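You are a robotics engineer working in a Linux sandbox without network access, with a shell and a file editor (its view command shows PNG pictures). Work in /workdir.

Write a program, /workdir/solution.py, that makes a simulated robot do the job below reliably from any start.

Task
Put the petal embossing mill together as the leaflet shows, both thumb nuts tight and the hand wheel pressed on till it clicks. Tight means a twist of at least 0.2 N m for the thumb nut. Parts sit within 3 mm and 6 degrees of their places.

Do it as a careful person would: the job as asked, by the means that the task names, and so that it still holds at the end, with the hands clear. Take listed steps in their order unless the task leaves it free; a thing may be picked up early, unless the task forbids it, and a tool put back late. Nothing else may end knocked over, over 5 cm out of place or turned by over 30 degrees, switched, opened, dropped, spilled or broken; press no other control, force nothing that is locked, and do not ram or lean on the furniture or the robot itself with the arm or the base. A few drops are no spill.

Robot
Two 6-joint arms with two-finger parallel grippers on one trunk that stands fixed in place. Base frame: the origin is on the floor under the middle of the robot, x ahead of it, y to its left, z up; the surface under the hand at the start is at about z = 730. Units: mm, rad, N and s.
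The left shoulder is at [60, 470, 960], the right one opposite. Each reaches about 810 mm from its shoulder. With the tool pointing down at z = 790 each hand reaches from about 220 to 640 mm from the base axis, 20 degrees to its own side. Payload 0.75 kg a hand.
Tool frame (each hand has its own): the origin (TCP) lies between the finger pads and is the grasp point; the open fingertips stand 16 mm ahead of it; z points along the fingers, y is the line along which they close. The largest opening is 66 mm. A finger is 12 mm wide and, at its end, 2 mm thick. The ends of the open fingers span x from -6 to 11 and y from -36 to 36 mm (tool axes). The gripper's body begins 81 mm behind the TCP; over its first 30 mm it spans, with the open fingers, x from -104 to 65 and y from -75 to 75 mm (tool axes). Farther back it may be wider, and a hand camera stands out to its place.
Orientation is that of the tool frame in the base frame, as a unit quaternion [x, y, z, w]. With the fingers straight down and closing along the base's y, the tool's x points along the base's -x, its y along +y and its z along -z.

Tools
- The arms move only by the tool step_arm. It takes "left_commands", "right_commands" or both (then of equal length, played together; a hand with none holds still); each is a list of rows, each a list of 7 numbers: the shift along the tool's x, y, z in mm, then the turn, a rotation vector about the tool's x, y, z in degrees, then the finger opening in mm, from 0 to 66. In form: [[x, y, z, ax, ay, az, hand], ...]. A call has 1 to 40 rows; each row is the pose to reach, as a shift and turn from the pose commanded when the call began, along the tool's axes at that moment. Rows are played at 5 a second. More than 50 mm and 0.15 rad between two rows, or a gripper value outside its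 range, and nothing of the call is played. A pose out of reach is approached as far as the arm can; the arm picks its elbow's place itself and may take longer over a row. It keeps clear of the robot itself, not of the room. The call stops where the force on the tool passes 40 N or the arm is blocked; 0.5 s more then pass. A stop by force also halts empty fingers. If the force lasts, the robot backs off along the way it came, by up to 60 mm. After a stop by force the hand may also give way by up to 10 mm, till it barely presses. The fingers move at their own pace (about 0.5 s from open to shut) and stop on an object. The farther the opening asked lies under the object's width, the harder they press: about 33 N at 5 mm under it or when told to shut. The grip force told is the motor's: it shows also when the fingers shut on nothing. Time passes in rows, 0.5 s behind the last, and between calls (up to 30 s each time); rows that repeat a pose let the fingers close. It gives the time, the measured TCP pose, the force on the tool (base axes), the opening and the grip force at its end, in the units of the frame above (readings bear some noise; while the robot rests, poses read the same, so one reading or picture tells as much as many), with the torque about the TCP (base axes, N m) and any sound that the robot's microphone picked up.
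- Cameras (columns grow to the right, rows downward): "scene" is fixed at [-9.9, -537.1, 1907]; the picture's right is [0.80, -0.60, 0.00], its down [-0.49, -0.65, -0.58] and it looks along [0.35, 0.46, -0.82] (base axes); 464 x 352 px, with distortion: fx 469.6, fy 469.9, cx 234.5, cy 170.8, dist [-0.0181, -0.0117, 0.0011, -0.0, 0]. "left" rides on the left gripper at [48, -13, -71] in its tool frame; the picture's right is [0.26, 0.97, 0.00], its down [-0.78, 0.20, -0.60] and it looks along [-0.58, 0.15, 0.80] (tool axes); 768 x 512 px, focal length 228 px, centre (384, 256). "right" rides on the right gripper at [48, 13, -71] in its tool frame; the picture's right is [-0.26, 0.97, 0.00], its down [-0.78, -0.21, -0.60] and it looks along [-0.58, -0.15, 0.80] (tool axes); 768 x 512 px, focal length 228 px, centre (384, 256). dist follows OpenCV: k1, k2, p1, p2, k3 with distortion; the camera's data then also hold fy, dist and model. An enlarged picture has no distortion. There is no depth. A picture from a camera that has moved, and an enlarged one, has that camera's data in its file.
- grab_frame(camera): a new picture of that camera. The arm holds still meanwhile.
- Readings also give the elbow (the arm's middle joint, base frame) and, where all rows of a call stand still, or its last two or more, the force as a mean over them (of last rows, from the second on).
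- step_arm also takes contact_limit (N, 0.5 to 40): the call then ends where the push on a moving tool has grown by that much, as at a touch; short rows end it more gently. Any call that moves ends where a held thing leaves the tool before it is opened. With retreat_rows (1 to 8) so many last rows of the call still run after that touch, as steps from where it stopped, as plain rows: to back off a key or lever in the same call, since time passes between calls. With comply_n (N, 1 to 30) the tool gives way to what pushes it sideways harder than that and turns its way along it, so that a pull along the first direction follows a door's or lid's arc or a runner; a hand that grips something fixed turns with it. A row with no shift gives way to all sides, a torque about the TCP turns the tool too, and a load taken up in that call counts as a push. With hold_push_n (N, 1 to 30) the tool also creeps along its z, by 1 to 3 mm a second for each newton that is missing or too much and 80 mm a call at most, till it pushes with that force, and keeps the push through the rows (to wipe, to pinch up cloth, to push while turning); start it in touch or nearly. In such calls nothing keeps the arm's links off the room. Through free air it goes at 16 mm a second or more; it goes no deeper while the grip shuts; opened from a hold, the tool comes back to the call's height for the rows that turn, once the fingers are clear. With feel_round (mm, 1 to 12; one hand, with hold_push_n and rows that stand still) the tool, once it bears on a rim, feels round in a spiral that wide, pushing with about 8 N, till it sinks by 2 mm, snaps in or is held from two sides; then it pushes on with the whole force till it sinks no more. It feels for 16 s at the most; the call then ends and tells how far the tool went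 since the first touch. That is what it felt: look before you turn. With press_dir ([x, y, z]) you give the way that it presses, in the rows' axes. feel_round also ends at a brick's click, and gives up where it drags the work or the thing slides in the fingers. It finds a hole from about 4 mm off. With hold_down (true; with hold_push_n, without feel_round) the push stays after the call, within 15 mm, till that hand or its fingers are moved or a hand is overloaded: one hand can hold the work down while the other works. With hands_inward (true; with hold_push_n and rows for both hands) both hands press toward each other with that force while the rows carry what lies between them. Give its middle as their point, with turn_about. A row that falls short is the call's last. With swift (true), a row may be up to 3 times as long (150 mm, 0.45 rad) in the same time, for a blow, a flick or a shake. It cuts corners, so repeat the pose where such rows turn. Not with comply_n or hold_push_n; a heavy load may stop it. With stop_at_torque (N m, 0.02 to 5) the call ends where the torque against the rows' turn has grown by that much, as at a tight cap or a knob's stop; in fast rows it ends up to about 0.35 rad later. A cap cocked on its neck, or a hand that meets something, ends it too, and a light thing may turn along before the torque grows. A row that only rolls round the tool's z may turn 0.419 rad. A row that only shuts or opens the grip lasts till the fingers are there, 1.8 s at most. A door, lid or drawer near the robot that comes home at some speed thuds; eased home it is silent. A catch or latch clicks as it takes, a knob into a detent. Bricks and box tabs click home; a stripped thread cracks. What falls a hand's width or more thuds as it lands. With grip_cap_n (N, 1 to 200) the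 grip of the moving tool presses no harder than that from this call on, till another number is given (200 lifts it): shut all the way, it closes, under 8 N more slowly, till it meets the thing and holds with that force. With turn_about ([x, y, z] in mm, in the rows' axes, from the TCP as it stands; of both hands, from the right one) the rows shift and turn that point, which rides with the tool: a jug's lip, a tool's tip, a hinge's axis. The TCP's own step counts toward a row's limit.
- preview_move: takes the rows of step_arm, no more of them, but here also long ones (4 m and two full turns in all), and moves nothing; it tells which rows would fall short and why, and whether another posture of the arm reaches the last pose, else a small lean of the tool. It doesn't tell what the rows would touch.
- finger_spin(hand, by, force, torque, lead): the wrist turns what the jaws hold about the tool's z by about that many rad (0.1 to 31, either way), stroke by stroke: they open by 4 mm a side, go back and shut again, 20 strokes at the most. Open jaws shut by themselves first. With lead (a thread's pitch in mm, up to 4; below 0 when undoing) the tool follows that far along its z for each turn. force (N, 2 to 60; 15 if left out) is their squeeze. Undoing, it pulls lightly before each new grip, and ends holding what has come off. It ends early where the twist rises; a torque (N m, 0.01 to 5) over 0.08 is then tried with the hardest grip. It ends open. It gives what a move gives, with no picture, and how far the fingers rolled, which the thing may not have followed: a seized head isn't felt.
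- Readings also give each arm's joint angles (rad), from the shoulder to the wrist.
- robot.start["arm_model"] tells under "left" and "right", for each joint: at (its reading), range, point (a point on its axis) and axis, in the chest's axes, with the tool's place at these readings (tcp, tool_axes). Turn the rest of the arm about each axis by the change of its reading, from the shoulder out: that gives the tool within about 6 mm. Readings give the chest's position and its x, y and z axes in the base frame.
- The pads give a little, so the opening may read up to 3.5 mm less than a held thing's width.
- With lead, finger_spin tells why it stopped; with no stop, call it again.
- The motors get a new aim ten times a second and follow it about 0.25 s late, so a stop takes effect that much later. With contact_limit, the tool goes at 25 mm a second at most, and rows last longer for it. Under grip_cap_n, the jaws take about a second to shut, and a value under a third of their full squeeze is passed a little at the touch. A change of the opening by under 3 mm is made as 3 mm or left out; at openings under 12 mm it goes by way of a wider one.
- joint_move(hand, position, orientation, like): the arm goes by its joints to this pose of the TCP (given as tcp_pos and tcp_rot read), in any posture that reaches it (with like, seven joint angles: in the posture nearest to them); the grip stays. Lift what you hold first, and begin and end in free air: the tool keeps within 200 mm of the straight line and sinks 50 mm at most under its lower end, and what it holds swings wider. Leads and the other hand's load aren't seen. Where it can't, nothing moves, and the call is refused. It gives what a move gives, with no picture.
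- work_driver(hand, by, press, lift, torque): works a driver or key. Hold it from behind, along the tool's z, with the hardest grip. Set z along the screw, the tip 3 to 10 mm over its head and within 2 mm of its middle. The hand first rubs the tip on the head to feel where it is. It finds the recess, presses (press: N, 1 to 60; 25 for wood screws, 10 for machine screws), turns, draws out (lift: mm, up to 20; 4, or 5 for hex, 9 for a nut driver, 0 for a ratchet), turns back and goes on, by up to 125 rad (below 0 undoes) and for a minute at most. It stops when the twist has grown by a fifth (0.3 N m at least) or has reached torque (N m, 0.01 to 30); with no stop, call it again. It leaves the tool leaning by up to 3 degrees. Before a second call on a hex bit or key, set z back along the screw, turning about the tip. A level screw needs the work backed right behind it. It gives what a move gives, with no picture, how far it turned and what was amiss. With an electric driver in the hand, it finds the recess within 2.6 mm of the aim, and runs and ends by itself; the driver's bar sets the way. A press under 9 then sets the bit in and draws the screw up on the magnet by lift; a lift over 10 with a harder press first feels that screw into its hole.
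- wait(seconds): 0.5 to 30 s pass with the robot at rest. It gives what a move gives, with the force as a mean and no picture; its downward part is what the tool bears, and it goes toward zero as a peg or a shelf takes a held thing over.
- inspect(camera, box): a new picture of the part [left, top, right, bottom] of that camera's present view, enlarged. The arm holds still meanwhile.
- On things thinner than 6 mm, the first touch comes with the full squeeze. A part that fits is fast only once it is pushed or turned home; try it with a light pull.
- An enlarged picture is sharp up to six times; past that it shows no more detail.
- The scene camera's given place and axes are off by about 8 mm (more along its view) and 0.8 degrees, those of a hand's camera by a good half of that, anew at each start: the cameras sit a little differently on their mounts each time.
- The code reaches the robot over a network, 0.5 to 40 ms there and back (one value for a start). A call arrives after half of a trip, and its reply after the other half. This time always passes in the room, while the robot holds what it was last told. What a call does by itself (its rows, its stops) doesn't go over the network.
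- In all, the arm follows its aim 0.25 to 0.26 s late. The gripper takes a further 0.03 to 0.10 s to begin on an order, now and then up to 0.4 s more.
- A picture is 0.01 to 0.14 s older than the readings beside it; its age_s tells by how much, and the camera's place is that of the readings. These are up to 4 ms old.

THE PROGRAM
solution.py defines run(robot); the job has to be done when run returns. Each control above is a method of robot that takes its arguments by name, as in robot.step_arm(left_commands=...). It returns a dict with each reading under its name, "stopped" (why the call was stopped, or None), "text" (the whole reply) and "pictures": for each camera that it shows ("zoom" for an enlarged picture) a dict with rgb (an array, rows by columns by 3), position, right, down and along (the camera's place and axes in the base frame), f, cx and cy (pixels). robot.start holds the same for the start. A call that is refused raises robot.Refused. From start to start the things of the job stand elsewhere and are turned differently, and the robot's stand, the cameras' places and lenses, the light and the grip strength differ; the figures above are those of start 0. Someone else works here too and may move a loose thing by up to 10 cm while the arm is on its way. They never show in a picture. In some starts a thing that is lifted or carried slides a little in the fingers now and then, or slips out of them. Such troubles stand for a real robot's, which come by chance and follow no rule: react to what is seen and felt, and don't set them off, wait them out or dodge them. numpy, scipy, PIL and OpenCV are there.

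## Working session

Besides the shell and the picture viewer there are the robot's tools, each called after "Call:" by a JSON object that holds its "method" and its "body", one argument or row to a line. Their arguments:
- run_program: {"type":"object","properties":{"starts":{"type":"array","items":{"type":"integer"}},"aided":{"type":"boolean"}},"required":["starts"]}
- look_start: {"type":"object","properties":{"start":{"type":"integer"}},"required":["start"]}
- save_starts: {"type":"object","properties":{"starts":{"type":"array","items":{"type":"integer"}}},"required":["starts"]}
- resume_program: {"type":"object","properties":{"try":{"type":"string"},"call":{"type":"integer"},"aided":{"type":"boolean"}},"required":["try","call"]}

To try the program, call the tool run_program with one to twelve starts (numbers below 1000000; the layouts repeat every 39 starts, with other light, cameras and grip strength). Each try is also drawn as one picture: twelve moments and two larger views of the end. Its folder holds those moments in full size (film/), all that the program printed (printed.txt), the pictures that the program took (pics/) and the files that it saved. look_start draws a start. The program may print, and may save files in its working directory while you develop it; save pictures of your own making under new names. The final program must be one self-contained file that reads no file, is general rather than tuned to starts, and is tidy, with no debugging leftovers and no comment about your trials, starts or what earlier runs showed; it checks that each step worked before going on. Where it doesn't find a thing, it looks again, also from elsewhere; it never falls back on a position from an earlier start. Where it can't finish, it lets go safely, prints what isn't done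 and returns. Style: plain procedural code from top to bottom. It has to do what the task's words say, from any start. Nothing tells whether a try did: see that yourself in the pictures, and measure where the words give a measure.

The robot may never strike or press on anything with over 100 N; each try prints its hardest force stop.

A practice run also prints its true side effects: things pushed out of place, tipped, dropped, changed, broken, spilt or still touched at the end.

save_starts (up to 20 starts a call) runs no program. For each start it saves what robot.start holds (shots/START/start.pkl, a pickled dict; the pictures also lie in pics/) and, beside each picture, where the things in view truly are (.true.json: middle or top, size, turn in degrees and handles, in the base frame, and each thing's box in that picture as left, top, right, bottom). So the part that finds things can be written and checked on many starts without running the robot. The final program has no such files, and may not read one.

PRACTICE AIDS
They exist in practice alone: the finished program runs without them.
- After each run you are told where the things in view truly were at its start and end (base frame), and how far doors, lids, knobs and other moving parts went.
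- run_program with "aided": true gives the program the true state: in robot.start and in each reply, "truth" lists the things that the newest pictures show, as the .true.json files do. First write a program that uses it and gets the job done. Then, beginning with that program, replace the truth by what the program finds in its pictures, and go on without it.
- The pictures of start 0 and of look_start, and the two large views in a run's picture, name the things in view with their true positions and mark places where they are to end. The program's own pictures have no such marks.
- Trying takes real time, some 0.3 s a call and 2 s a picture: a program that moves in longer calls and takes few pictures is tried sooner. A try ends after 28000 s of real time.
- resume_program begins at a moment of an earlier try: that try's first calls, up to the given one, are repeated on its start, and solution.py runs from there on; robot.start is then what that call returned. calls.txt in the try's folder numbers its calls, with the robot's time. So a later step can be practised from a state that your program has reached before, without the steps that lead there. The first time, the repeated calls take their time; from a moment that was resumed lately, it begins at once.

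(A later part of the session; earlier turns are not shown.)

```bash
cd /workdir && cat src/c_vision.py src/d_motion.py
```

```text
# ---------------------------------------------------------------- fitting shapes to pictures

def view(picture, camera):
    smooth = cv2.GaussianBlur(np.sqrt(picture['rgb'].astype(np.float32) + 8) * 16, (0, 0), 0.8)
    return Record(rgb=picture['rgb'], smooth=smooth, size=np.array(smooth.shape[1::-1]), f=picture['f'],
                  c=np.array([picture['cx'], picture['cy']]) - 0.5, camera=camera, eye=camera[:3, 3], maps={})


def project(V, points):
    x = (points - V.eye) @ V.camera[:3, :3]
    return V.f * x[:, :2] / np.maximum(x[:, 2:], 1) + V.c, x


def on_plane(V, pixels, z):
    """Where the rays through pixels meet a level plane."""
    rays = np.c_[(np.reshape(pixels, (-1, 2)) - V.c) / V.f, np.ones(np.size(pixels) // 2)] @ V.camera[:3, :3].T
    return V.eye + rays * (z - V.eye[2]) / np.minimum(rays[:, 2:], -1e-3)


def hidden(model, T, eye, points, grow):
    """Which points a shape hides from the eye."""
    eye, points = carry(inv(T), [eye])[0], carry(inv(T), points)
    rays = unit(points - eye)
    near = np.flatnonzero(np.linalg.norm(np.cross(rays, model.centre - eye), axis=1) < model.radius + 3)
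    normals, offsets = model.planes[:, :3], model.planes[:, 3] - grow
    a, b = points[near] @ normals.T + offsets, normals @ eye + offsets
    t = a / (a - b + 1e-9)
    enter = np.maximum.reduceat(np.where(a > 0, np.where(b > 0, 2, t), 0), model.first, axis=1)
    leave = np.minimum.reduceat(np.where((b > 0) & (a <= 0), t, 1), model.first, axis=1)
    result = np.zeros(len(points), bool)
    result[near] = (enter < leave).any(1)
    return result


def visible(V, model, T, others, most=1200):
    """The edge samples of a shape that should show in a view. others lists the (shape, pose) that may hide them."""
    to_eye = carry(inv(T), [V.eye])[0] - model.at
    a, b = (to_eye * model.n1).sum(1), (to_eye * model.n2).sum(1)
    points = carry(T, model.at)
    pixels, x = project(V, points)
    i = np.flatnonzero(np.where(model.shallow, a * b < 0, np.maximum(a, b) > 0) & (x[:, 2] > 15)
                       & (pixels > 3).all(1) & (pixels < V.size - 4).all(1))
    i = i[::len(i) // most + 1]
    for other, U, grow in [(model, T, -0.05)] + [(m, U, 0.7) for m, U in others]:
        i = i[~hidden(other, U, V.eye, points[i], grow)]
    return i


def traces(V, model, T, i):
    """Edge samples in space and in the picture, with their normals and lengths there."""
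    points = carry(T, model.at[i])
    pixels, x = project(V, points)
    along = project(V, points + 0.1 * model.tangent[i] @ T[:3, :3].T)[0] - pixels
    length = np.linalg.norm(along, axis=1) + 1e-9
    return points, x, pixels, along[:, ::-1] * [-1, 1] / length[:, None], 10 * length * model.length[i]


def edges_across(V, pixels, normals, reach):
    """Offsets and strengths of the picture's edges along each normal."""
    s = np.arange(-reach - 1, reach + 2)
    grids = [(pixels + k * normals[:, ::-1] * [1, -1])[:, None] + s[:, None] * normals[:, None] for k in (-1.5, 0, 1.5)]
    profile = sum(cv2.remap(V.smooth, g.astype(np.float32), None, cv2.INTER_LINEAR, borderMode=cv2.BORDER_REPLICATE) for g in grids) / 3
    slope = np.linalg.norm(profile[:, 2:] - profile[:, :-2], axis=2) / 2
    before, here, after = slope[:, :-2], slope[:, 1:-1], slope[:, 2:]
    peak = (here >= before) & (here > after)
    where = s[2:-2] + np.where(peak, 0.5 * (before - after) / np.minimum(before - 2 * here + after, -1e-6), 0)
    return where, peak * here ** 2 / (here ** 2 + 16) * np.clip(here - 1, 0, 1)


def belief(T, shifts, turns, axes=np.eye(3)):
    """A pose with its uncertainty: mm and degrees along the given axes."""
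    weights = [axes * np.broadcast_to(sd, 3) ** -2.0 @ axes.T for sd in (np.array(shifts, float), np.array(turns) * DEG)]
    return Record(T=T, weight=np.block([[weights[0], np.zeros((3, 3))], [np.zeros((3, 3)), weights[1]]]))


def refine(views, model, T, prior, others, widths=(6, 4, 2.5, 1.5, 1.2)):
    """Pull a shape's edges onto those of the pictures. The score is the share of edges found."""
    for width in widths:
        centre, rows = carry(T, [model.centre])[0], []
        for V in views:
            i = visible(V, model, T, others)
            if len(i) > 5:
                points, x, pixels, n, length = traces(V, model, T, i)
                g = (V.f / x[:, 2:] * np.c_[n, -(n * x[:, :2]).sum(1) / x[:, 2]]) @ V.camera[:3, :3].T
                rows.append((np.c_[g, np.cross(points - centre, g)], length, *edges_across(V, pixels, n, int(3 * width + 2))))
        if not rows:
            return Record(T=T, score=0.0, weight=prior.weight)
        J, length, where, strength = map(np.concatenate, zip(*rows))
        drift, d = gap(prior.T @ shift(model.centre), T @ shift(model.centre)), np.zeros(6)
        for _ in range(6):
            match = strength * np.exp(-(where - (J @ d)[:, None]) ** 2 / (2 * width ** 2))
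            total = match.sum(1)
            k = np.minimum(length, 8) / 8 * total / (total + 0.15) * 0.3 / width ** 2
            weight = J.T @ (k[:, None] * J) + prior.weight
            d = np.linalg.solve(weight, J.T @ (k * (match * where).sum(1) / (total + 1e-9)) - prior.weight @ drift)
        T = nudge(T, d, centre)
    return Record(T=T, score=float(match.max(1) @ length / length.sum()), weight=weight)


def edge_maps(V, scale):
    """Edge strength for twelve directions, in a reduced picture."""
    if scale not in V.maps:
        small = cv2.resize(V.smooth, None, fx=1 / scale, fy=1 / scale, interpolation=cv2.INTER_AREA)
        gx, gy = cv2.Sobel(small, -1, 1, 0) / 8, cv2.Sobel(small, -1, 0, 1) / 8
        xx, yy, xy = (gx * gx).sum(2), (gy * gy).sum(2), (gx * gy).sum(2)
        angle, strength = np.arctan2(2 * xy, xx - yy), (xx + yy) / (xx + yy + 25)
        maps = [strength * np.maximum(np.cos(angle - k * np.pi / 6), 0) ** 2 for k in range(12)]
        V.maps[scale] = np.array([np.pad(cv2.GaussianBlur(m, (0, 0), 0.9), 1) for m in maps], np.float32)
    return V.maps[scale]


def sweep(V, model, poses, reach, others, keep=3):
    """Slide each pose over the picture by up to reach mm; gives the poses that match best."""
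    found, scale = [], None
    for T in poses:
        i = visible(V, model, T, others, 350)
        if len(i) < 12:
            continue
        points, x, pixels, n, length = traces(V, model, T, i)
        middle = x.mean(0)
        scale = scale or int(np.clip(round(max(reach, 6) * V.f / middle[2] / 11), 1, 8))
        maps, steps = edge_maps(V, scale), min(int(reach * V.f / middle[2] / scale) + 1, 20)
        s = np.arange(-steps, steps + 1)
        j = np.searchsorted(np.cumsum(length), np.linspace(0, length.sum(), 150, endpoint=False))
        direction = np.round(np.arctan2(n[j, 1], n[j, 0]) * 12 / np.pi).astype(int) % 12
        u, v = np.round((pixels[j] + 0.5) / scale + 0.5).astype(int).T[:, :, None, None]
        votes = maps[direction[:, None, None], np.clip(v + s[:, None], 0, maps.shape[1] - 1),
                     np.clip(u + s, 0, maps.shape[2] - 1)].mean(0)
        for row, column in np.argwhere((votes == cv2.dilate(votes, np.ones((5, 5)))) & (votes > 0.88 * votes.max()))[:3]:
            ray = unit(middle / middle[2] + np.array([s[column], s[row], 0]) * scale / V.f)
            found.append((votes[row, column], shift(V.camera[:3, :3] @ (ray * np.linalg.norm(middle) - middle)) @ T))
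    return [T for _, T in sorted(found, key=lambda f: -f[0])[:keep]]


def silhouette(V, shapes, grow=0):
    mask = np.zeros(V.size[::-1], np.uint8)
    for model, T in shapes:
        for P in model.pieces:
            pixels, x = project(V, carry(T, P))
            if (x[:, 2] > 1).sum() > 2 and x[:, 2].min() > -25:
                cv2.fillConvexPoly(mask, cv2.convexHull(np.clip(pixels, -9000, 9000).round().astype(np.int32)), 1)
    return (cv2.dilate(mask, np.ones((2 * grow + 1,) * 2)) if grow else mask) > 0


def chroma(rgb):
    light = np.log(cv2.GaussianBlur(rgb.astype(np.float32), (0, 0), 0.8) + 6)
    return np.dstack([light[..., 0] - light[..., 1], light[..., 2] - light[..., 1], light.max(2)])


def board_tint(rgb, otherwise):
    tint = chroma(rgb)[::3, ::3]
    purple = (tint[..., 1] > 0.08) & (np.abs(tint[..., 0] - 0.15) < 0.25) & (tint[..., 2] > 4)
    return np.median(tint[purple], 0) if purple.mean() > 0.03 else otherwise


def colours(V):
    """Masks of the colours that matter, judged against the purple of the board."""
    if 'colours' not in V.maps:
        red, blue, light = np.moveaxis(chroma(V.rgb) - board_tint(V.rgb, V.tint), 2, 0)
        grey = (red + 0.2 * blue < -0.075) & (red > -0.3) & (blue < -0.16) & (blue > -0.55)
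        gold = (red < 0.45) & ((blue < -1.02) | ((blue < -0.7) & (red < 0)))
        V.maps['colours'] = dict(
            teal=red < -0.35, red=(red > 0.45) & (blue > -0.9), gold=gold, pale=grey & (light > -0.45),
            dark=(light < -0.5) & (np.abs(red + 0.05) < 0.2) & (blue > -0.5) & (grey | (light < -0.8)),
            wood=(blue < -0.42) & (red > 0.03) & (red < 0.45) & ~gold, board=(blue > -0.13) & (np.abs(red) < 0.15) & (light > -0.8))
    return V.maps['colours']


def coverage(V, model, T, names, others):
    """How much of a shape's outline has its colours, how much of a rim round it has them too, and how much is in view."""
    whole = silhouette(V, [(model, T)])
    depth = np.linalg.norm(carry(T, [model.centre])[0] - V.eye)
    clear = ~silhouette(V, [(m, U) for m, U in others if np.linalg.norm(carry(U, [m.centre])[0] - V.eye) < depth + 10], 2)
    mask = np.any([colours(V)[n] for n in names], 0)
    rim = cv2.dilate(whole.astype(np.uint8), np.ones((2 * int(3 * V.f / depth) + 3,) * 2)).astype(bool) & ~whole & clear
    inside = whole & clear
    return mask[inside].sum() / (inside.sum() + 1), mask[rim].sum() / (rim.sum() + 1), inside.sum() / (whole.sum() + 1)


# ---------------------------------------------------------------- what the robot knows

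W = Record()
TABLE_Z, BOARD_THICKNESS, WIDE_OPEN = 730.0, 9.0, 66.0
STAND = solid([box(-300, 182, -640, 640, 780, 836)] + [lathe([(85, 836), (70, 1000)], 8, 60, 470 * s) for s in (1, -1)])


def camera_pose(h, q, offsets):
    return forward(h, q + offsets[:6]) @ pose(turn(offsets[9:]), offsets[6:9]) @ W.arms[h].mount


def offsets_of(h, state=None):
    """The calibration of an arm: six joint offsets, then the shift and turn of its hand."""
    return (W.state if state is None else state)[:12] if h == 'left' else (W.state if state is None else state)[12:24]


def frame_pose(state=None):
    state = W.state if state is None else state
    return pose(turn(state[27] * Z), state[24:27])


def tool_pose(h, q=None):
    offsets = offsets_of(h)
    return forward(h, (W.arms[h].q if q is None else q) + offsets[:6]) @ pose(turn(offsets[9:]), offsets[6:9])


def joints_for(h, T):
    offsets = offsets_of(h)
    return backward(h, T @ inv(pose(turn(offsets[9:]), offsets[6:9]))) - offsets[:6]


def in_reach(q):
    return ((q > JOINT_LOW) & (q < JOINT_HIGH)).all(-1)


def seated_shapes():
    return [(t.kind.model, frame_pose() @ t.seat) for t in W.things if t.seat is not None]


def loose_shapes(skip=None):
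    return [(t.kind.model, t.T) for t in W.things if t.seat is None and t is not skip and not any(t is a.held for a in W.arms.values())]


def mill_shapes():
    return [(W.frame, frame_pose())] + seated_shapes() if W.frame_known else []


def obstacles(skip=None):
    return W.fixed + W.holders + mill_shapes() + loose_shapes(skip)


def clearance(points, spare, shapes, far=25.0):
    """For each row of points, the least room to the shapes, up to far."""
    room = np.full(len(points), far)
    spare = np.broadcast_to(spare, points.shape[1])
    row_low, row_high = points.min(1), points.max(1)
    for model, T in shapes:
        corners = carry(T, box(*np.c_[model.low, model.high].ravel()))
        low, high = corners.min(0) - far, corners.max(0) + far
        rows = np.flatnonzero(((row_high > low) & (row_low < high)).all(1))
        r, c = np.nonzero(((points[rows] > low) & (points[rows] < high)).all(2))
        for k in range(0, len(r), 20000):
            i, j = rows[r[k:k + 20000]], c[k:k + 20000]
            np.minimum.at(room, i, distance(model, carry(inv(T), points[i, j])) - spare[j])
    return room


def hand_room(h, q, opening, shapes):
    """The room that hand and forearm have in the postures q."""
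    points, spare = hand_skin(opening)
    _, elbow, wrist, _ = links(h, q + offsets_of(h)[:6])
    forearm = wrist[:, None] + np.linspace(0, 0.5, 5)[:, None] * (elbow - wrist)[:, None] - 38 * Z
    return clearance(np.concatenate([carry(tool_pose(h, q), points), forearm], 1), np.r_[spare, np.full(5, 15)], shapes)


def free_room(h, q, opening):
    """The room that the hand has together with what it holds."""
    arm, shapes = W.arms[h], obstacles()
    room = hand_room(h, q, opening, shapes)
    if arm.held:
        room = np.minimum(room, clearance(carry(tool_pose(h, q) @ arm.grip, arm.held.kind.model.skin), 0, shapes))
    return room


# ---------------------------------------------------------------- moving

DROOP = np.array([0, -0.145, -0.085, -0.5, -0.3, 0]) * DEG
FRICTION = np.array([0.13, 0.66, 0.58, 0.22, 0.3, 0.13]) * DEG
FRICTION_BY_LOAD = np.array([0, 0.057, 0, 0, 0, 0]) * DEG


def take_in(reply):
    """Note the readings of a reply. The coarse joint angles are sharpened by the tool's position."""
    for h, arm in W.arms.items():
        q = np.delete(reply[h + '_joint angles'], 2)
        axes, elbow, wrist, T = links(h, q)
        J = np.cross(axes, T[:3, 3] - np.array([shoulder(h), shoulder(h), elbow, elbow, wrist, wrist])).T
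        arm.q = q + J.T @ np.linalg.solve(J @ J.T + 350 ** 2 * np.eye(3), reply[h + '_tcp_pos'] - T[:3, 3])
        arm.opening, arm.force = reply[h + '_opening'], np.array(reply[h + '_ft_force'])
    W.reply = reply #D
    return reply


def lead(h, q, way):
    """How far the aim must lie from q for the soft joints to stop there when they come from the given sides."""
    arm = W.arms[h]
    torques = weight_torques(h, q, arm.held.kind.mass if arm.held else 0.0)
    return DROOP * torques + way * (FRICTION + FRICTION_BY_LOAD * np.abs(torques)) + np.where(way > 0, *arm.trim)


def anchor(h):
    """Give the arm a known aim where it stands."""
    arm = W.arms[h]
    aim = arm.q + (lead(h, arm.q, np.ones(6)) + lead(h, arm.q, -np.ones(6))) / 2
    T = forward(h, aim)
    arm.aim = aim
    try:
        take_in(W.robot.joint_move(hand=h, position=T[:3, 3].tolist(), like=np.insert(aim, 2, 0).tolist(),
                                   orientation=Rotation.from_matrix(T[:3, :3]).as_quat().tolist()))
    except W.robot.Refused as refusal:
        log('anchor refused', refusal) #D
        arm.trim[:] = 0


def drive(h, path, free=True, **options):
    """Take the arm through the postures of path, one a row, making up for droop and friction.

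    In free air the miss at the end improves that allowance.
    """
    arm = W.arms[h]
    aims, last, moved = [arm.aim], arm.q, np.zeros(6, bool)
    for q in path:
        going = np.abs(q - last) > 0.02 * DEG
        arm.way, last, moved = np.where(going, np.sign(q - last), arm.way), np.where(going, q, last), moved | going
        aim = np.where(moved, last + lead(h, last, arm.way), arm.aim)
        step = gap(forward(h, aims[-1]), forward(h, aim))
        n = int(max(np.linalg.norm(step[:3]) / 46, np.linalg.norm(step[3:]) / 0.14)) + 1
        aims += list(np.linspace(aims[-1], aim, n + 1)[1:])
    for k in range(1, len(aims), 40):
        steps = inv(forward(h, arm.aim)) @ forward(h, np.array(aims[k:k + 40]))
        rows = np.c_[steps[:, :3, 3], rotvec(steps) / DEG, np.full(len(steps), arm.fingers)]
        reply = take_in(W.robot.step_arm(**{h + '_commands': rows.tolist()}, **options))
        arm.aim = aims[k:k + 40][-1]
        if reply['stopped']:
            log('stopped', reply['text']) #D
            anchor(h)
            raise Trouble(f'the {h} arm was stopped: {reply["stopped"]}')
    if free:
        miss = np.clip(last - arm.q, -0.5 * DEG, 0.5 * DEG)
        arm.trim += 0.8 * miss * moved * np.array([arm.way > 0, arm.way < 0])
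    return reply


def path_length(h, q):
    T = forward(h, q)
    turns = np.linalg.norm(rotvec(inv(T[:-1]) @ T[1:]), axis=1)
    steps = np.max([np.linalg.norm(np.diff(T[:, :3, 3], axis=0), axis=1), 270 * turns, 200 * np.abs(np.diff(q, axis=0)).max(1)], 0)
    return np.r_[0, np.cumsum(steps)]


def follow(h, q, speed, **options):
    """Go along a finely spaced path at up to speed mm a row, starting and ending gently."""
    s, marks = path_length(h, q), [0.0]
    while marks[-1] < s[-1]:
        marks.append(marks[-1] + min(speed, 1.2 + 1.5 * marks[-1], 8 + 0.8 * (s[-1] - marks[-1])))
    marks = s[-1] * (1 - np.array(marks[-2::-1] or [0]) / (marks[-1] + 1e-9))
    return drive(h, np.array([np.interp(marks, s, joint) for joint in q.T]).T, **options)


def glide(h, T, speed=14, **options):
    """Move the tool along a straight line."""
    q = joints_for(h, between(tool_pose(h), T, np.linspace(0, 1, 15)))
    if not ((q > JOINT_LOW - 0.13) & (q < JOINT_HIGH + 0.11))[1:].all() or np.abs(np.diff(q, axis=0)).max() > 0.5:
        raise Trouble(f'the {h} arm cannot reach there')
    return follow(h, q, speed, **options)


def settle(h, T, within=0.4, loose=np.zeros(3)):
    """Correct the tool's pose until it is within so many mm of T; along loose it may be farther off."""
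    for _ in range(4):
        miss = gap(tool_pose(h), T)
        log('   settle', miss[:3], miss[3:] / DEG, level=2) #D
        along = miss[:3] @ loose
        if np.linalg.norm(miss[:3] - along * loose) < within and abs(along) < 1.5 and np.linalg.norm(miss[3:]) < 0.008 * within + 0.002:
            break
        drive(h, [joints_for(h, T)])


def set_fingers(h, opening, **options):
    W.arms[h].fingers = float(np.clip(opening, 0, WIDE_OPEN))
    return drive(h, [W.arms[h].q] * 2, free=False, **options)


def route(h, goal):
    """A path to the posture goal that keeps clear of everything known, lifted no higher than need be."""
    start, opening = W.arms[h].q, max(W.arms[h].opening, W.arms[h].fingers)

    def lifted(q, height):
        raised = np.clip(joints_for(h, shift(height * Z) @ tool_pose(h, q)), JOINT_LOW, JOINT_HIGH)
        return raised if np.abs(raised - q).max() < 1.2 else q - [0, height / 500, 0, 0, 0, 0]

    heights = (0, 35, 80, 140, 220)
    ways = [[start, lifted(start, a), lifted((start + goal) / 2, m), lifted(goal, b), goal]
            for a in heights for b in heights for m in {(a + b) / 2, max(a, b) + 70}]
    paths = [np.vstack([np.linspace(p, q, int(np.abs(q - p).max() / 0.03) + 1, endpoint=False) for p, q in zip(w, w[1:])] + [goal])
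             for w in ways]
    ends, best = free_room(h, np.array([start, goal]), opening), (-np.inf, None)
    for path, s in sorted(((p, path_length(h, p)) for p in paths), key=lambda c: c[1][-1]):
        need = np.minimum(18, np.minimum(ends[0] + 0.15 * s, ends[1] + 0.15 * (s[-1] - s)) - 1.5)
        margin = (free_room(h, path, opening) - need).min()
        if margin > best[0]:
            best = margin, path
        if margin > 0:
            break
    if best[0] < -5:
        raise Trouble(f'the {h} arm has no free way')
    return best[1]


def home(h):
    return joints_for(h, pose(pointing(0.0, 0.2), [370, 500 * SIDE[h], 1010]))


def travel(h, goal, alone=True):
    """Take the arm to a posture. The other arm gets out of the way first, unless it has work there."""
    other = W.arms[h].other
    if alone and np.abs(W.arms[other].q - home(other)).max() > 0.2:
        follow(other, route(other, home(other)), 40)
    if np.abs(goal - W.arms[h].q).max() > 0.003:
        follow(h, route(h, goal), 30 if W.arms[h].held else 40)
```

```bash
cd /workdir && cat src/e_world.py src/y_debug.py src/z_test1.py
```

```text
# ---------------------------------------------------------------- looking

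BLOB_AREAS = {'rubber roller': (600, 3300), 'hand wheel': (700, 3300), 'brass roller': (700, 3300), 'bridge plate': (2500, 11000),
              'feed table': (700, 5000), 'thumb nut': (90, 800), 'pressure block': (100, 1200), 'bearing block': (170, 1800)}


def place_view(V):
    V.camera = camera_pose(V.hand, V.q, offsets_of(V.hand))
    V.eye, V.tool = V.camera[:3, 3], tool_pose(V.hand, V.q)
    V.own = [(V.gripper, V.tool), (STAND, np.eye(4))]
    return V


def hand_view(h, picture):
    arm = W.arms[h]
    V = view(picture, np.eye(4))
    fingers = [(P + [0, arm.opening / 2, 0]) * [1, s, 1] for s in (1, -1) for P in FINGER]
    as_read = pose(np.array([picture[k] for k in ('right', 'down', 'along')]).T, picture['position'])
    V.hand, V.tint, V.gripper = h, arm.tint, solid(fingers + BODY[:1])
    V.q = backward(h, as_read @ inv(CAMERA_MOUNT[h]))
    keep(V) #D
    return place_view(V)


def look(h, centre=None, radius=0.0):
    """A picture by the hand's camera: the whole of it, or enlarged round a place."""
    arm = W.arms[h]
    if centre is not None:
        x = carry(inv(camera_pose(h, arm.q, offsets_of(h))), [centre])[0]
        depth = max(x[2], 20)
        half = np.array([1.5, 1]) * np.clip(arm.focal * radius * np.linalg.norm(x) / depth ** 2, 43, 256)
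        middle = np.clip(arm.focal * x[:2] / depth + [384, 256], half, [768, 512] - half)
        if half[1] < 220:
            corners = np.r_[middle - half, middle + half].round().astype(int).tolist()
            return hand_view(h, W.robot.inspect(camera=h, box=corners)['pictures']['zoom'])
    picture = W.robot.grab_frame(camera=h)['pictures'][h]
    arm.tint = board_tint(picture['rgb'], arm.tint)
    return hand_view(h, picture)


def middle_of(model, T):
    return carry(T, [model.centre])[0]


def find_mount(h, picture):
    """Where the camera truly sits on the hand, from the edges of the fingers in its picture."""
    V, fingers = view(picture, CAMERA_MOUNT[h]), finger_shape(W.arms[h].opening)
    fingers.length = fingers.length * np.where(fingers.at[:, 2] > -36, 1, 1e-4)
    poses = [shift((CAMERA_MOUNT[h][:3, 3] - [4, 0, 0]) * s) for s in (-0.12, -0.06, 0, 0.06, 0.12)]
    fits = [refine([V], fingers, T, belief(np.eye(4), 5, 0.2), []) for T in sweep(V, fingers, poses, 12, [], 5)]
    best = max(fits, key=lambda f: f.score)
    log('mount', h, best.score, gap(np.eye(4), inv(best.T))[:3]) #D
    return inv(best.T) @ CAMERA_MOUNT[h] if best.score > 0.5 else None


def calibrate(V, fit):
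    """Kalman update of the arm's offsets and the frame's place from a sighting of the frame."""
    centre = shift(W.frame.centre)
    sighted = inv(V.camera) @ fit.T @ centre
    noise = 4 * np.linalg.inv(fit.weight) + np.diag(np.repeat([0.5, 0.15 * DEG], 3) ** 2)
    steps = np.tile(np.repeat([1e-4, 1e-4, 0.02, 1e-4], 3), 2).tolist() + [0.02, 0.02, 0.02, 1e-4]

    def miss(state):
        return gap(frame_pose(state) @ centre, camera_pose(V.hand, V.q, offsets_of(V.hand, state)) @ sighted)

    for drift in (0.15, 3, 60):
        spread, state = W.spread + np.diag(np.r_[np.zeros(24), drift, drift, 0, drift / 150] ** 2), W.state
        for _ in range(3):
            now = miss(state)
            J = np.array([(miss(state + d) - now) / d.sum() for d in np.diag(steps)]).T
            surprise, S = now + J @ (W.state - state), J @ spread @ J.T + noise
            gain = spread @ J.T @ np.linalg.inv(S)
            state = W.state - gain @ surprise
        oddness = surprise @ np.linalg.solve(S, surprise)
        log('  frame', V.hand, fit.score, surprise[:3], surprise[3:] / DEG, oddness, level=1) #D
        if oddness < 30:
            W.state, W.spread = state, spread - gain @ J @ spread
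            return True
    return False


def covers(V, skip=None):
    """Everything that may hide something from a view."""
    arm = W.arms[V.hand]
    held = [(arm.held.kind.model, V.tool @ arm.grip)] if arm.held and arm.held is not skip else []
    return V.own + held + loose_shapes(skip)


def sight_frame(views, guesses=(), reach=25):
    """Find the frame in views from one posture and learn from it. Gives its pose as these views show it."""
    V, F = views[0], frame_pose()
    others = covers(V) + seated_shapes()
    fits = [] if len(guesses) else [refine(views, W.frame, F, belief(F, 5, 1.5), others)]
    if not fits or fits[0].score < 0.5:
        guesses = guesses if len(guesses) else F @ spin(np.outer([-8, -4, 0, 4, 8], DEG * Z))
        fits += [refine(views, W.frame, T, belief(T, 20, 5), others, (12, 8, 5, 3, 2, 1.2)) for T in sweep(V, W.frame, guesses, reach, others, 5)]
    fit = max(fits, key=lambda f: f.score, default=None)
    if fit: show(V, W.frame, fit.T, others, f'frame {fit.score:.2f}') #D
    if fit is None or fit.score < 0.42:
        return None
    teal, _, in_view = coverage(V, W.frame, fit.T, ['teal'], others)
    sighted = inv(V.camera) @ fit.T
    if teal < 0.55 or in_view < 0.1 or not calibrate(V, fit):
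        return None
    for U in views:
        place_view(U)
    return V.camera @ sighted


def blobs(V, mask, z, areas):
    """Middles and outlines of the patches of a mask whose size, were they at height z, is within areas."""
    mask = cv2.morphologyEx(mask.astype(np.uint8), cv2.MORPH_OPEN, np.ones((3, 3)))
    n, labels, stats, centres = cv2.connectedComponentsWithStats(cv2.morphologyEx(mask, cv2.MORPH_CLOSE, np.ones((3, 3))))
    found = []
    for i in range(1, n):
        place = on_plane(V, centres[i], z)[0]
        x = project(V, place[None])[1][0]
        area = stats[i, 4] * x[2] ** 3 / V.f ** 2 / np.linalg.norm(x)
        if areas[0] < area < areas[1] and np.linalg.norm(x) < 650 and place[0] > 140:
            found.append((area, place, np.argwhere(labels == i)[:, ::-1]))
    return [f[1:] for f in sorted(found, key=lambda f: -f[0])]


def find_frame(V):
    """Search a whole picture for the frame."""
    others = covers(V) + seated_shapes()
    for place, _ in blobs(V, colours(V)['teal'], TABLE_Z + 45, (4000, 45000))[:2]:
        guesses = shift(np.r_[place[:2], W.state[26]]) @ turns_about(Z, 60) @ shift([10, 0, 0])
        fits = [refine([V], W.frame, T, belief(T, 20, 5), others, (12, 8, 5, 3, 2, 1.2)) for T in sweep(V, W.frame, guesses, 45, others, 6)]
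        fit = max(fits, key=lambda f: f.score, default=None)
        if fit and fit.score > 0.58 and coverage(V, W.frame, fit.T, ['teal'], others)[2] > 0.55:
            W.state[[24, 25, 27]] = fit.T[0, 3], fit.T[1, 3], np.arctan2(fit.T[1, 0], fit.T[0, 0])
            W.spread[[24, 25, 27], [24, 25, 27]] += [100 ** 2, 100 ** 2, 1]
            if calibrate(V, fit):
                W.frame_known = True
                place_view(V)
                return True
    return False


def strain(q):
    """How awkward postures are."""
    limits = np.maximum(np.maximum(JOINT_LOW + 0.22 - q, q - JOINT_HIGH + 0.22), 0) / 0.22
    return np.where(in_reach(q), 0.5 * (limits ** 2).sum(-1) + 0.1 * np.abs(q[..., 3]) + 0.05 * np.abs(q[..., 5]), np.inf)


def viewpoint(h, target, away, tried=()):
    """A posture that shows a place from above and clear of the fingers, unlike the postures tried."""
    arm = W.arms[h]
    grid = np.meshgrid(np.arange(12) * 30 * DEG, np.array([8, 22, 36, 50]) * DEG, np.arange(12) * 30 * DEG, [1, 1.3])
    yaw, tilt, roll, far = [g.ravel() for g in grid]
    R = pointing(yaw, tilt, roll)
    eyes = target - away * far[:, None] * R[..., 2]
    q = joints_for(h, pose(R @ align(unit([0, -0.4, 1]), Z), eyes) @ inv(arm.mount))
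    cost = strain(q) + 1.2 * tilt + 2 * (far - 1) + 0.15 * np.abs(q - arm.q).sum(1)
    for other_hand, other in tried:
        eye = camera_pose(other_hand, other, offsets_of(other_hand))[:3, 3]
        cost += 1.5 * np.exp(-((unit(eyes - target) - unit(eye - target)) ** 2).sum(1) / 0.2)
        cost += (other_hand == h) * 0.8 * np.exp(-(q - other)[:, 5] ** 2)
    screens = [(STAND, np.eye(4))] + [s for s in mill_shapes()[:1] if np.linalg.norm(middle_of(*s) - target) > 60]
    for i in np.argsort(cost)[:min(150, np.isfinite(cost).sum())]:
        if not any(hidden(m, T, eyes[i], target[None], 8)[0] for m, T in screens) and free_room(h, q[i:i + 1], WIDE_OPEN)[0] > 24:
            return q[i]
    return None


def go_and_see(target, away, tried, hands=None):
    """Bring a camera over a place, by the nearer arm if it can. Gives the hand."""
    for h in hands or sorted(SIDE, key=lambda h: np.linalg.norm(shoulder(h) - target)):
        q = viewpoint(h, target, away, tried)
        if q is not None:
            W.arms[h].fingers = W.arms[h].fingers if W.arms[h].held else WIDE_OPEN
            travel(h, q)
            tried.append((h, q))
            return h
    raise Trouble('a place is out of sight')


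def floor_under(place):
    x = carry(inv(W.board), [place])[0]
    return W.board[2, 3] - BOARD_THICKNESS * (abs(x[0]) > BOARD.high[0] or abs(x[1]) > BOARD.high[1])


def likely_rest(kind, T):
    """What is to be believed of a part that seems to lie at T: if it is nearly level, it lies level."""
    ups = (kind.rests[:, None] @ kind.same)[..., 2, :3].reshape(-1, 3) @ T[:3, :3].T
    up, centre = ups[np.argmax(ups[:, 2])], middle_of(kind.model, T)
    if up[2] < np.cos(8.5 * DEG):
        return belief(T, 5, 5)
    level = nudge(T, np.r_[0, 0, 0, rotvec(align(up, Z))], centre)
    height = carry(level, kind.model.corners)[:, 2].min() - floor_under(centre)
    if abs(height) > 3.5:
        return belief(level, [10, 10, 4], [2, 2, 20])
    return belief(shift(-height * Z) @ level, [10, 10, 0.8], [1, 1, 20])


def best_match(V, kind, poses, reach, others, sd=(6, 8), keep=4):
    """The best fit of a part that starts from any of the poses, judged by its edges and its colour."""
    best = Record(quality=0.0, score=0.0, T=poses[0])
    for T in sweep(V, kind.model, poses, reach, others, keep):
        fit = refine([V], kind.model, T, belief(T, *sd), others, (9, 6, 4, 2.5, 1.5))
        inside, rim, in_view = coverage(V, kind.model, fit.T, kind.colours, others)
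        fit.quality = fit.score * min(1, inside / 0.7) * (1 - max(0, rim - 0.25)) * min(1, in_view / 0.45)
        fit.inside, fit.rim = inside, rim #D
        best = max(best, fit, key=lambda f: f.quality)
    return best


def identify(V, kind, place, skip=None):
    """The pose of a part of this kind near a place, however it lies, or None."""
    model, others = kind.model, covers(V, skip) + mill_shapes()
    lying = shift(np.r_[place[:2], floor_under(place) + kind.lifted / 2]) @ turns_about(Z, int(16 + 0.55 * model.radius))[:, None] @ kind.rests
    lying = lying.reshape(-1, 4, 4)
    best = best_match(V, kind, lying, 7 + 0.2 * model.radius, others, keep=6)
    if best.quality < 0.68 and model.radius < 50:
        leaning = [nudge(T, np.r_[0, 0, 3, 23 * DEG * a], middle_of(model, T)) for T in lying for a in (X, Y, -X, -Y)]
        best = max(best, best_match(V, kind, leaning, 9, others, keep=6), key=lambda f: f.quality)
    show(V, model, best.T, others, f'{kind.name[:7]} {best.score:.2f} {best.quality:.2f}') #D
    if best.quality < 0.42:
        return None
    return refine([V], model, best.T, likely_rest(kind, best.T), others, (2.5, 1.5)).T


def note_holder(kind, T):
    """A part that lies above the board has its holder under it."""
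    low, centre = carry(T, kind.model.corners)[:, 2].min(), middle_of(kind.model, T)
    if kind.lifted and low > W.board[2, 3] + 3 and not any(np.linalg.norm(U[:2, 3] - centre[:2]) < 30 for _, U in W.holders):
        top = centre[2] - 3 * (kind.name == 'bridge plate') - W.board[2, 3]
        half = [13, 0.62 * (kind.model.high - kind.model.centre)[1] + 5]
        yaw = np.arctan2(-T[0, 1], T[1, 1])
        W.holders.append((solid([box(-half[0], half[0], -half[1], half[1], 0, top)]), pose(turn(yaw * Z), np.r_[centre[:2], W.board[2, 3]])))


def note_wood(V, unexplained):
    """Take wooden things on the board for obstacles."""
    top = W.board[2, 3]
    on_board = silhouette(V, [(solid([box(-155, 155, -395, 395, -1, 0)]), W.board)])
    for place, pixels in blobs(V, colours(V)['wood'] & unexplained & on_board, top + 12, (200, 2500)):
        steep = unit(V.eye - place)[2] > 0.75
        if steep and not any(np.linalg.norm(U[:2, 3] - place[:2]) < 60 for _, U in W.holders):
            low, high = [cv2.convexHull((on_plane(V, pixels, z) - place)[:, :2].astype(np.float32)) for z in (top, top + 20)]
            area, outline = cv2.intersectConvexConvex(low, high)
            if area > 60:
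                W.holders.append((solid([prism(outline[:, 0], 2, 0, 24)]), shift(np.r_[place[:2], top])))
                log('holder at', place, area) #D


def missing(name):
    return sum(n == name for n, _ in SEATS) - sum(t.kind.name == name for t in W.things)


def scan(V):
    """Bring the list of loose parts up to date with a whole picture just taken."""
    for thing in [t for t in W.things if t.seat is None and not any(t is a.held for a in W.arms.values())]:
        pixel, x = project(V, middle_of(thing.kind.model, thing.T)[None])
        if 30 < x[0, 2] < 450 and (pixel > 25).all() and (pixel < V.size - 25).all():
            inside, _, in_view = coverage(V, thing.kind.model, thing.T, thing.kind.colours, covers(V, thing) + mill_shapes())
            if in_view > 0.7 and inside < 0.2:
                log('gone', thing.kind.name, inside) #D
                W.things = [t for t in W.things if t is not thing]
    close_ups = []
    for name, areas in BLOB_AREAS.items():
        kind = W.kinds[name]
        unexplained = ~silhouette(V, covers(V) + mill_shapes(), 2)
        for place, pixels in blobs(V, colours(V)[kind.colours[0]] & unexplained, W.board[2, 3] + 15, areas):
            x = carry(inv(W.board), [place])[0]
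            whole = (pixels > 1).all() and (pixels < V.size - 2).all()
            if missing(name) <= 0 or not whole or abs(x[0]) > 260 or abs(x[1]) > 560 or np.linalg.norm(place - V.eye) > 480:
                continue
            size = 1.35 * kind.model.radius + 10
            near = [U for U, p, r in close_ups if np.linalg.norm(p - place) < 10 and size <= r < 1.7 * size]
            U = near[0] if near else look(V.hand, place, size)
            close_ups.append((U, place, size))
            T = identify(U, kind, place)
            if T is not None and all(np.linalg.norm(middle_of(*s) - middle_of(kind.model, T)) > 14 for s in loose_shapes()):
                W.things.append(Record(kind=kind, T=T, seat=None))
                note_holder(kind, T)
                log('found', name, middle_of(kind.model, T), 'up', T[2, :3], 'yaw', np.arctan2(T[1, 0], T[0, 0]) / DEG) #D
    note_wood(V, ~silhouette(V, covers(V) + mill_shapes(), 3))


BOARD = shape([box(-170, 170, -410, 410, -BOARD_THICKNESS, 0)], step=6)


def find_board(views):
    """Fit the board to the purple in the views; behind it the leaflet stands."""
    points = []
    for V in map(place_view, views):
        for _, pixels in blobs(V, colours(V)['board'], W.state[26], (15000, np.inf)):
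            points.append(on_plane(V, pixels[::5], W.state[26])[:, :2])
    if not points:
        raise Trouble('the board is not to be seen')
    centre, size, angle = cv2.minAreaRect(np.vstack(points).astype(np.float32))
    yaw = ((angle + 90 * (size[0] > size[1]) + 90) % 180 - 90) * DEG
    T = pose(turn(yaw * Z), np.r_[centre, W.state[26]])
    W.board = refine(views, BOARD, T, belief(T, [30, 30, 0.1], [0.01, 0.01, 3]), [], (16, 10, 6, 3, 2)).T
    W.fixed = [(STAND, np.eye(4)), (BOARD, W.board), (solid([box(-600, 900, -1200, 1200, -90, -BOARD_THICKNESS)]), W.board)]
    W.leaflet = [(solid([prism([[205, -9], [400, 270], [500, 270], [500, -9]], 1, -330, 330)]), W.board)]
    log('board', W.board[:3, 3], rotvec(W.board) / DEG, size) #D


def search(names, places=None):
    """Look over the board, from ever new sides, until no part of these kinds is missing."""
    tried = []
    grid = [(0, 270), (0, -270), (110, 0), (-130, 0), (130, 330), (130, -330), (-140, 330), (-140, -330), (130, 150), (130, -150)]
    targets = list(places or []) + list(carry(W.board, np.c_[grid, np.zeros(len(grid))]))
    for target in targets + targets:
        if all(missing(n) <= 0 for n in names):
            return True
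        try:
            scan(look(go_and_see(target, 290, tried)))
        except Trouble as trouble:
            log('search:', trouble) #D
            continue
    return all(missing(n) <= 0 for n in names)


def survey():
    """Find the frame, calibrate both arms on it, then find the board and the parts."""
    tried, wide = [], []
    found = any(find_frame(hand_view(h, W.robot.start['pictures'][h])) for h in SIDE)
    for x, y in [(460, 110), (460, -110), (460, 330), (460, -330), (380, 0), (560, 0)]:
        found = found or find_frame(look(go_and_see(np.array([x, y, TABLE_Z]), 380, tried)))
    if not found:
        raise Trouble('the frame is not to be seen')
    for h in ('right', 'left'):
        tried, sightings = [], 0
        while sightings < 3:
            if len(tried) > 7:
                raise Trouble(f'the {h} arm cannot be calibrated on the frame')
            centre = middle_of(W.frame, frame_pose())
            wide.append(look(go_and_see(centre, 270, tried, [h])))
            sightings += sight_frame([look(h, centre, 130), wide[-1]], reach=40) is not None or find_frame(place_view(wide[-1]))
    find_board(wide)
    scan(wide[-1])
    search(W.kinds)


def begin(robot):
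    W.robot, W.frame, W.kinds, W.frame_known = robot, frame_shape(), part_kinds(), False
    W.things, W.holders, W.leaflet = [], [], []
    W.fixed = [(STAND, np.eye(4)), (solid([box(100, 1300, -1200, 1200, 600, TABLE_Z + 150)]), np.eye(4))]
    W.state = np.r_[np.zeros(24), 0, 0, TABLE_Z + BOARD_THICKNESS, 0]
    W.spread = np.diag(np.r_[np.tile(np.repeat([2.5 * DEG, 2.5 * DEG, 1.5, 0.4 * DEG], 3), 2), 1, 1, 1.5, 0.01] ** 2)
    W.arms = {h: Record(other=other, held=None, grip=None, fingers=WIDE_OPEN, way=np.zeros(6), trim=np.zeros((2, 6)))
              for h, other in (('left', 'right'), ('right', 'left'))}
    take_in(robot.start)
    for h, arm in W.arms.items():
        picture = robot.start['pictures'][h]
        arm.focal, arm.tint = picture['f'], board_tint(picture['rgb'], np.array([0.12, 0.22, 4.8]))
        mount = find_mount(h, picture)
        arm.mount = CAMERA_MOUNT[h] if mount is None else mount
    for h in SIDE:
        anchor(h)


import pickle, time, os
LOG, SHOWN, KEPT, T0, VERBOSE = [], [], [], time.time(), 0
def log(*a, level=0):
    np.set_printoptions(precision=2, suppress=True, linewidth=200)
    s = ' '.join(f'{x:.2f}' if isinstance(x, (float, np.floating)) else str(x) for x in a)
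    t = getattr(W, 'reply', {}).get('time_s', 0)
    with open('log.txt', 'a') as f: f.write(f'[{t:6.1f} {time.time()-T0:5.0f}] {s}\n')
def keep(V):
    V.n = len(KEPT); KEPT.append(dict(n=V.n, hand=V.hand, q=V.q, f=V.f, c=V.c, opening=W.arms[V.hand].opening, state=W.state.copy(), tint=V.tint, t=W.reply.get('time_s')))
def show(V, model, T, others, text):
    im = (255 * (V.rgb[:, :, ::-1] / 255.) ** 0.75).astype(np.uint8).copy()
    for m, U, col in [(model, T, (0, 255, 255))] if not isinstance(model, list) else [(m, U, c) for (m, U), c in zip(model, [(0, 255, 255), (255, 0, 255), (0, 255, 0)])]:
        oth = [o for o in others if o[0] is not m or np.abs(o[1] - U).max() > 10]
        for p in project(V, carry(U, m.at[visible(V, m, U, oth, 700)]))[0]:
            cv2.circle(im, tuple(np.round(p * 16).astype(int)), 14, col, -1, cv2.LINE_AA, 4)
    cv2.putText(im, f'{len(SHOWN)} v{getattr(V,"n",-1)} {text}', (5, 28), 0, 0.9, (0, 0, 0), 5); cv2.putText(im, f'{len(SHOWN)} v{getattr(V,"n",-1)} {text}', (5, 28), 0, 0.9, (0, 255, 255), 2)
    cv2.imwrite(f'show_{len(SHOWN):03d}.jpg', im, [1, 80]); SHOWN.append(text); log(f'  show {len(SHOWN)-1} v{getattr(V,"n",-1)}', text)
def dump(name='state.pkl'):
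    d = {k: v for k, v in vars(W).items() if k not in ('robot', 'reply')}
    pickle.dump(dict(W=d, kept=KEPT), open(name, 'wb'))


def run(robot):
    log('wall', time.time())
    try:
        begin(robot)
        survey()
        log('state', W.state[:6] / DEG, W.state[6:9], W.state[9:12] / DEG, W.state[12:18] / DEG, W.state[18:21], W.state[21:24] / DEG, W.state[24:27], W.state[27] / DEG)
        rng = np.random.default_rng(0)
        h = 'left'
        F = frame_pose()
        for tilt in (0.6,):
            T = pose(pointing(0.0, tilt), F[:3, 3] + [-20, 60, 190])
            travel(h, joints_for(h, T))
            for k in range(5):
                log('target', k); settle(h, T, 0.3, Z)
                T = shift(np.r_[rng.normal(0, 2, 2), -4]) @ T
                glide(h, T)
    except Trouble as t:
        log('TROUBLE', t)
    finally:
        log('wall', time.time())
        dump()
```

```bash
cd /workdir; ls runs | tail -20; ls runs/007_start0 runs/007_start0/* | head -80; cat runs/007_start0/log.txt
```

```text
002_start0
003_start8
004_start8
005_start5
005_start8
006_start0
006_start4
006_start9
007_start0
007_start4
007_start9
runs/007_start0/calls.txt
runs/007_start0/film.png
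runs/007_start0/log.txt
runs/007_start0/printed.txt
runs/007_start0/show_000.jpg
runs/007_start0/show_001.jpg
runs/007_start0/show_002.jpg
runs/007_start0/show_003.jpg
runs/007_start0/show_004.jpg
runs/007_start0/show_005.jpg
runs/007_start0/show_006.jpg
runs/007_start0/show_007.jpg
runs/007_start0/show_008.jpg
runs/007_start0/show_009.jpg
runs/007_start0/show_010.jpg
runs/007_start0/show_011.jpg
runs/007_start0/show_012.jpg
runs/007_start0/show_013.jpg
runs/007_start0/show_014.jpg
runs/007_start0/show_015.jpg
runs/007_start0/show_016.jpg
runs/007_start0/show_017.jpg
runs/007_start0/show_018.jpg
runs/007_start0/show_019.jpg
runs/007_start0/solution.py
runs/007_start0/state.pkl

runs/007_start0:
calls.txt
film
film.png
log.txt
pics
printed.txt
show_000.jpg
show_001.jpg
show_002.jpg
show_003.jpg
show_004.jpg
show_005.jpg
show_006.jpg
show_007.jpg
show_008.jpg
show_009.jpg
show_010.jpg
show_011.jpg
show_012.jpg
show_013.jpg
show_014.jpg
show_015.jpg
show_016.jpg
show_017.jpg
show_018.jpg
show_019.jpg
solution.py
state.pkl

runs/007_start0/film:
00_0s.png
01_18s.png
02_33s.png
03_41s.png
04_53s.png
05_67s.png
06_85s.png
07_104s.png
08_120s.png
09_130s.png
10_148s.png
11_158s.png

runs/007_start0/pics:
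000_left.json
000_left.png
000_right.json
000_right.png
000_scene.json
000_scene.png
006_right.json
006_right.png
[   0.0     0] wall 1798272766.62
[   0.0     2] mount left 0.91 [ 5.16  1.21 -9.39]
[   0.0     2] mount right 0.78 [ 1.4  -2.54  0.27]
[   2.9     6]   frame right 0.67 [ 2.32 -0.52 -2.71] [ 0.43  1.96 -0.01] 0.37
[   9.9    17]   show 0 v3 frame 0.72
[   9.9    17]   frame right 0.72 [-2.85 12.93  2.04] [1.31 2.15 0.58] 2.56
[  18.2    29]   show 1 v5 frame 0.74
[  18.2    29]   frame right 0.74 [ 2.33 -2.02 -0.88] [-0.24 -0.45 -0.29] 0.74
[  24.0    38]   show 2 v7 frame 0.69
[  24.0    38]   frame right 0.69 [-0.4  -0.05  0.17] [0.12 0.05 0.15] 0.24
[  40.6    59]   show 3 v9 frame 0.69
[  40.6    59]   frame left 0.69 [-5.59 14.42 -2.01] [ 2.74 -1.11 -1.86] 1.53
[  48.1    69]   show 4 v11 frame 0.72
[  48.1    69]   frame left 0.72 [-0.86  0.84 -0.29] [0.21 0.25 0.04] 0.26
[  53.4    77]   show 5 v13 frame 0.73
[  53.4    77]   frame left 0.73 [1.64 0.67 2.07] [-0.35 -0.28  0.38] 2.72
[  53.4    78] board [534.79  27.55 739.56] [ 0.    0.   -0.22] (812.811279296875, 338.7071838378906)
[  53.4    79]   show 6 v14 bridge  0.33 0.26
[  53.4    82]   show 7 v15 feed ta 0.43 0.40
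[  53.4    84]   show 8 v16 pressur 0.89 0.89
[  53.4    84] found pressure block [646.79 -73.77 747.02] up [0. 0. 1.] yaw 15.39
[  58.9    91]   show 9 v18 rubber  0.76 0.76
[  58.9    91] found rubber roller [446.56 308.21 763.45] up [-0.09  0.    1.  ] yaw -0.25
[  58.9    92]   show 10 v19 bridge  0.90 0.90
[  58.9    92] found bridge plate [626.56 297.09 752.76] up [ 0.01 -0.    1.  ] yaw -0.12
[  58.9    95]   show 11 v20 feed ta 0.39 0.37
[  58.9    97]   show 12 v21 thumb n 0.75 0.75
[  58.9    97] found thumb nut [527.32 304.22 749.75] up [-0.06  0.04  1.  ] yaw 104.86
[  58.9    98]   show 13 v22 pressur 0.91 0.91
[  58.9    98] found pressure block [547.73 388.38 746.78] up [ 0.01 -0.    1.  ] yaw 3.72
[  70.3   112]   show 14 v24 hand wh 0.65 0.62
[  70.3   112] found hand wheel [ 600.38 -307.91  778.12] up [-0.56  0.03  0.83] yaw 0.73
[  70.3   114]   show 15 v25 brass r 0.80 0.80
[  70.3   114] found brass roller [ 443.14 -262.28  763.39] up [-0.08 -0.    1.  ] yaw 179.63
[  70.3   114] holder at [ 622.07 -183.6   751.56] 512.03
[  85.4   137]   show 16 v28 feed ta 0.67 0.67
[  85.4   137] found feed table [401.83  38.37 749.97] up [ 0.03 -0.02  1.  ] yaw -68.36
[  85.4   140]   show 17 v29 bearing 0.84 0.84
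[  85.4   141] found bearing block [385.86 -37.18 752.03] up [-0.01 -0.    1.  ] yaw 131.60
[  94.6   153]   show 18 v31 bearing 0.77 0.77
[  94.6   153] found bearing block [337.38 200.6  739.99] up [ 0.01 -1.    0.01] yaw 143.03
[ 129.8   198]   show 19 v35 thumb n 0.76 0.76
[ 129.8   198] found thumb nut [ 373.67 -279.13  747.67] up [-0.01  0.01  1.  ] yaw -27.89
[ 129.8   198] state [-0.33  0.46 -0.79  1.67 -0.75  2.31] [-0.03  0.05  0.68] [ 0.06 -0.12 -0.06] [ 0.26  0.31 -0.31 -1.66 -0.21 -3.51] [-0.4   0.27  0.32] [-0.16 -0.24 -0.09] [565.2   27.   739.64] -0.27
[ 140.1   209] target 0
[ 140.1   209]    settle [-0.91  1.79 -2.98] [ 0.49  0.13 -0.07]
[ 140.8   211]    settle [-1.15  1.82 -2.67] [ 0.5   0.4  -0.22]
[ 141.6   212]    settle [ 1.97 -1.75  3.9 ] [-0.43 -0.43 -0.3 ]
[ 142.3   213]    settle [1.19 0.23 1.63] [-0.21 -0.3   0.31]
[ 144.1   215] target 1
[ 144.1   215]    settle [-0.64  0.1   0.07] [ 0.29  0.14 -0.06]
[ 144.8   216]    settle [-0.23 -0.38  0.76] [0.1  0.02 0.  ]
[ 145.6   216]    settle [0.23 0.39 1.24] [-0.04 -0.02  0.19]
[ 146.3   217]    settle [ 0.88 -0.8   0.72] [-0.21 -0.33 -0.15]
[ 148.1   219] target 2
[ 148.1   219]    settle [ 0.35  0.15 -2.23] [ 0.1   0.07 -0.19]
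[ 148.8   221]    settle [-0.49  0.67 -0.59] [0.27 0.24 0.29]
[ 149.6   222]    settle [1.07 1.38 0.36] [0.01 0.03 0.3 ]
[ 150.3   223]    settle [0.49 0.52 0.47] [-0.11 -0.05  0.09]
[ 151.9   224] target 3
[ 151.9   224]    settle [-1.45  0.93 -4.11] [ 0.27  0.01 -0.15]
[ 152.7   225]    settle [-1.33  1.67 -3.08] [0.2  0.29 0.15]
[ 153.6   226]    settle [-0.1   0.07  1.36] [-0.05  0.12  0.04]
[ 154.5   227] target 4
[ 154.5   227]    settle [1.79 0.24 5.46] [-0.53 -0.53  0.12]
[ 155.2   228]    settle [-1.27 -1.05  0.56] [0.15 0.03 0.08]
[ 156.0   229]    settle [-0.85 -0.02 -3.76] [ 0.31  0.13 -0.42]
[ 156.7   230]    settle [-0.15  0.55 -1.06] [0.02 0.14 0.09]
[ 158.3   232] wall 1798272998.74
```

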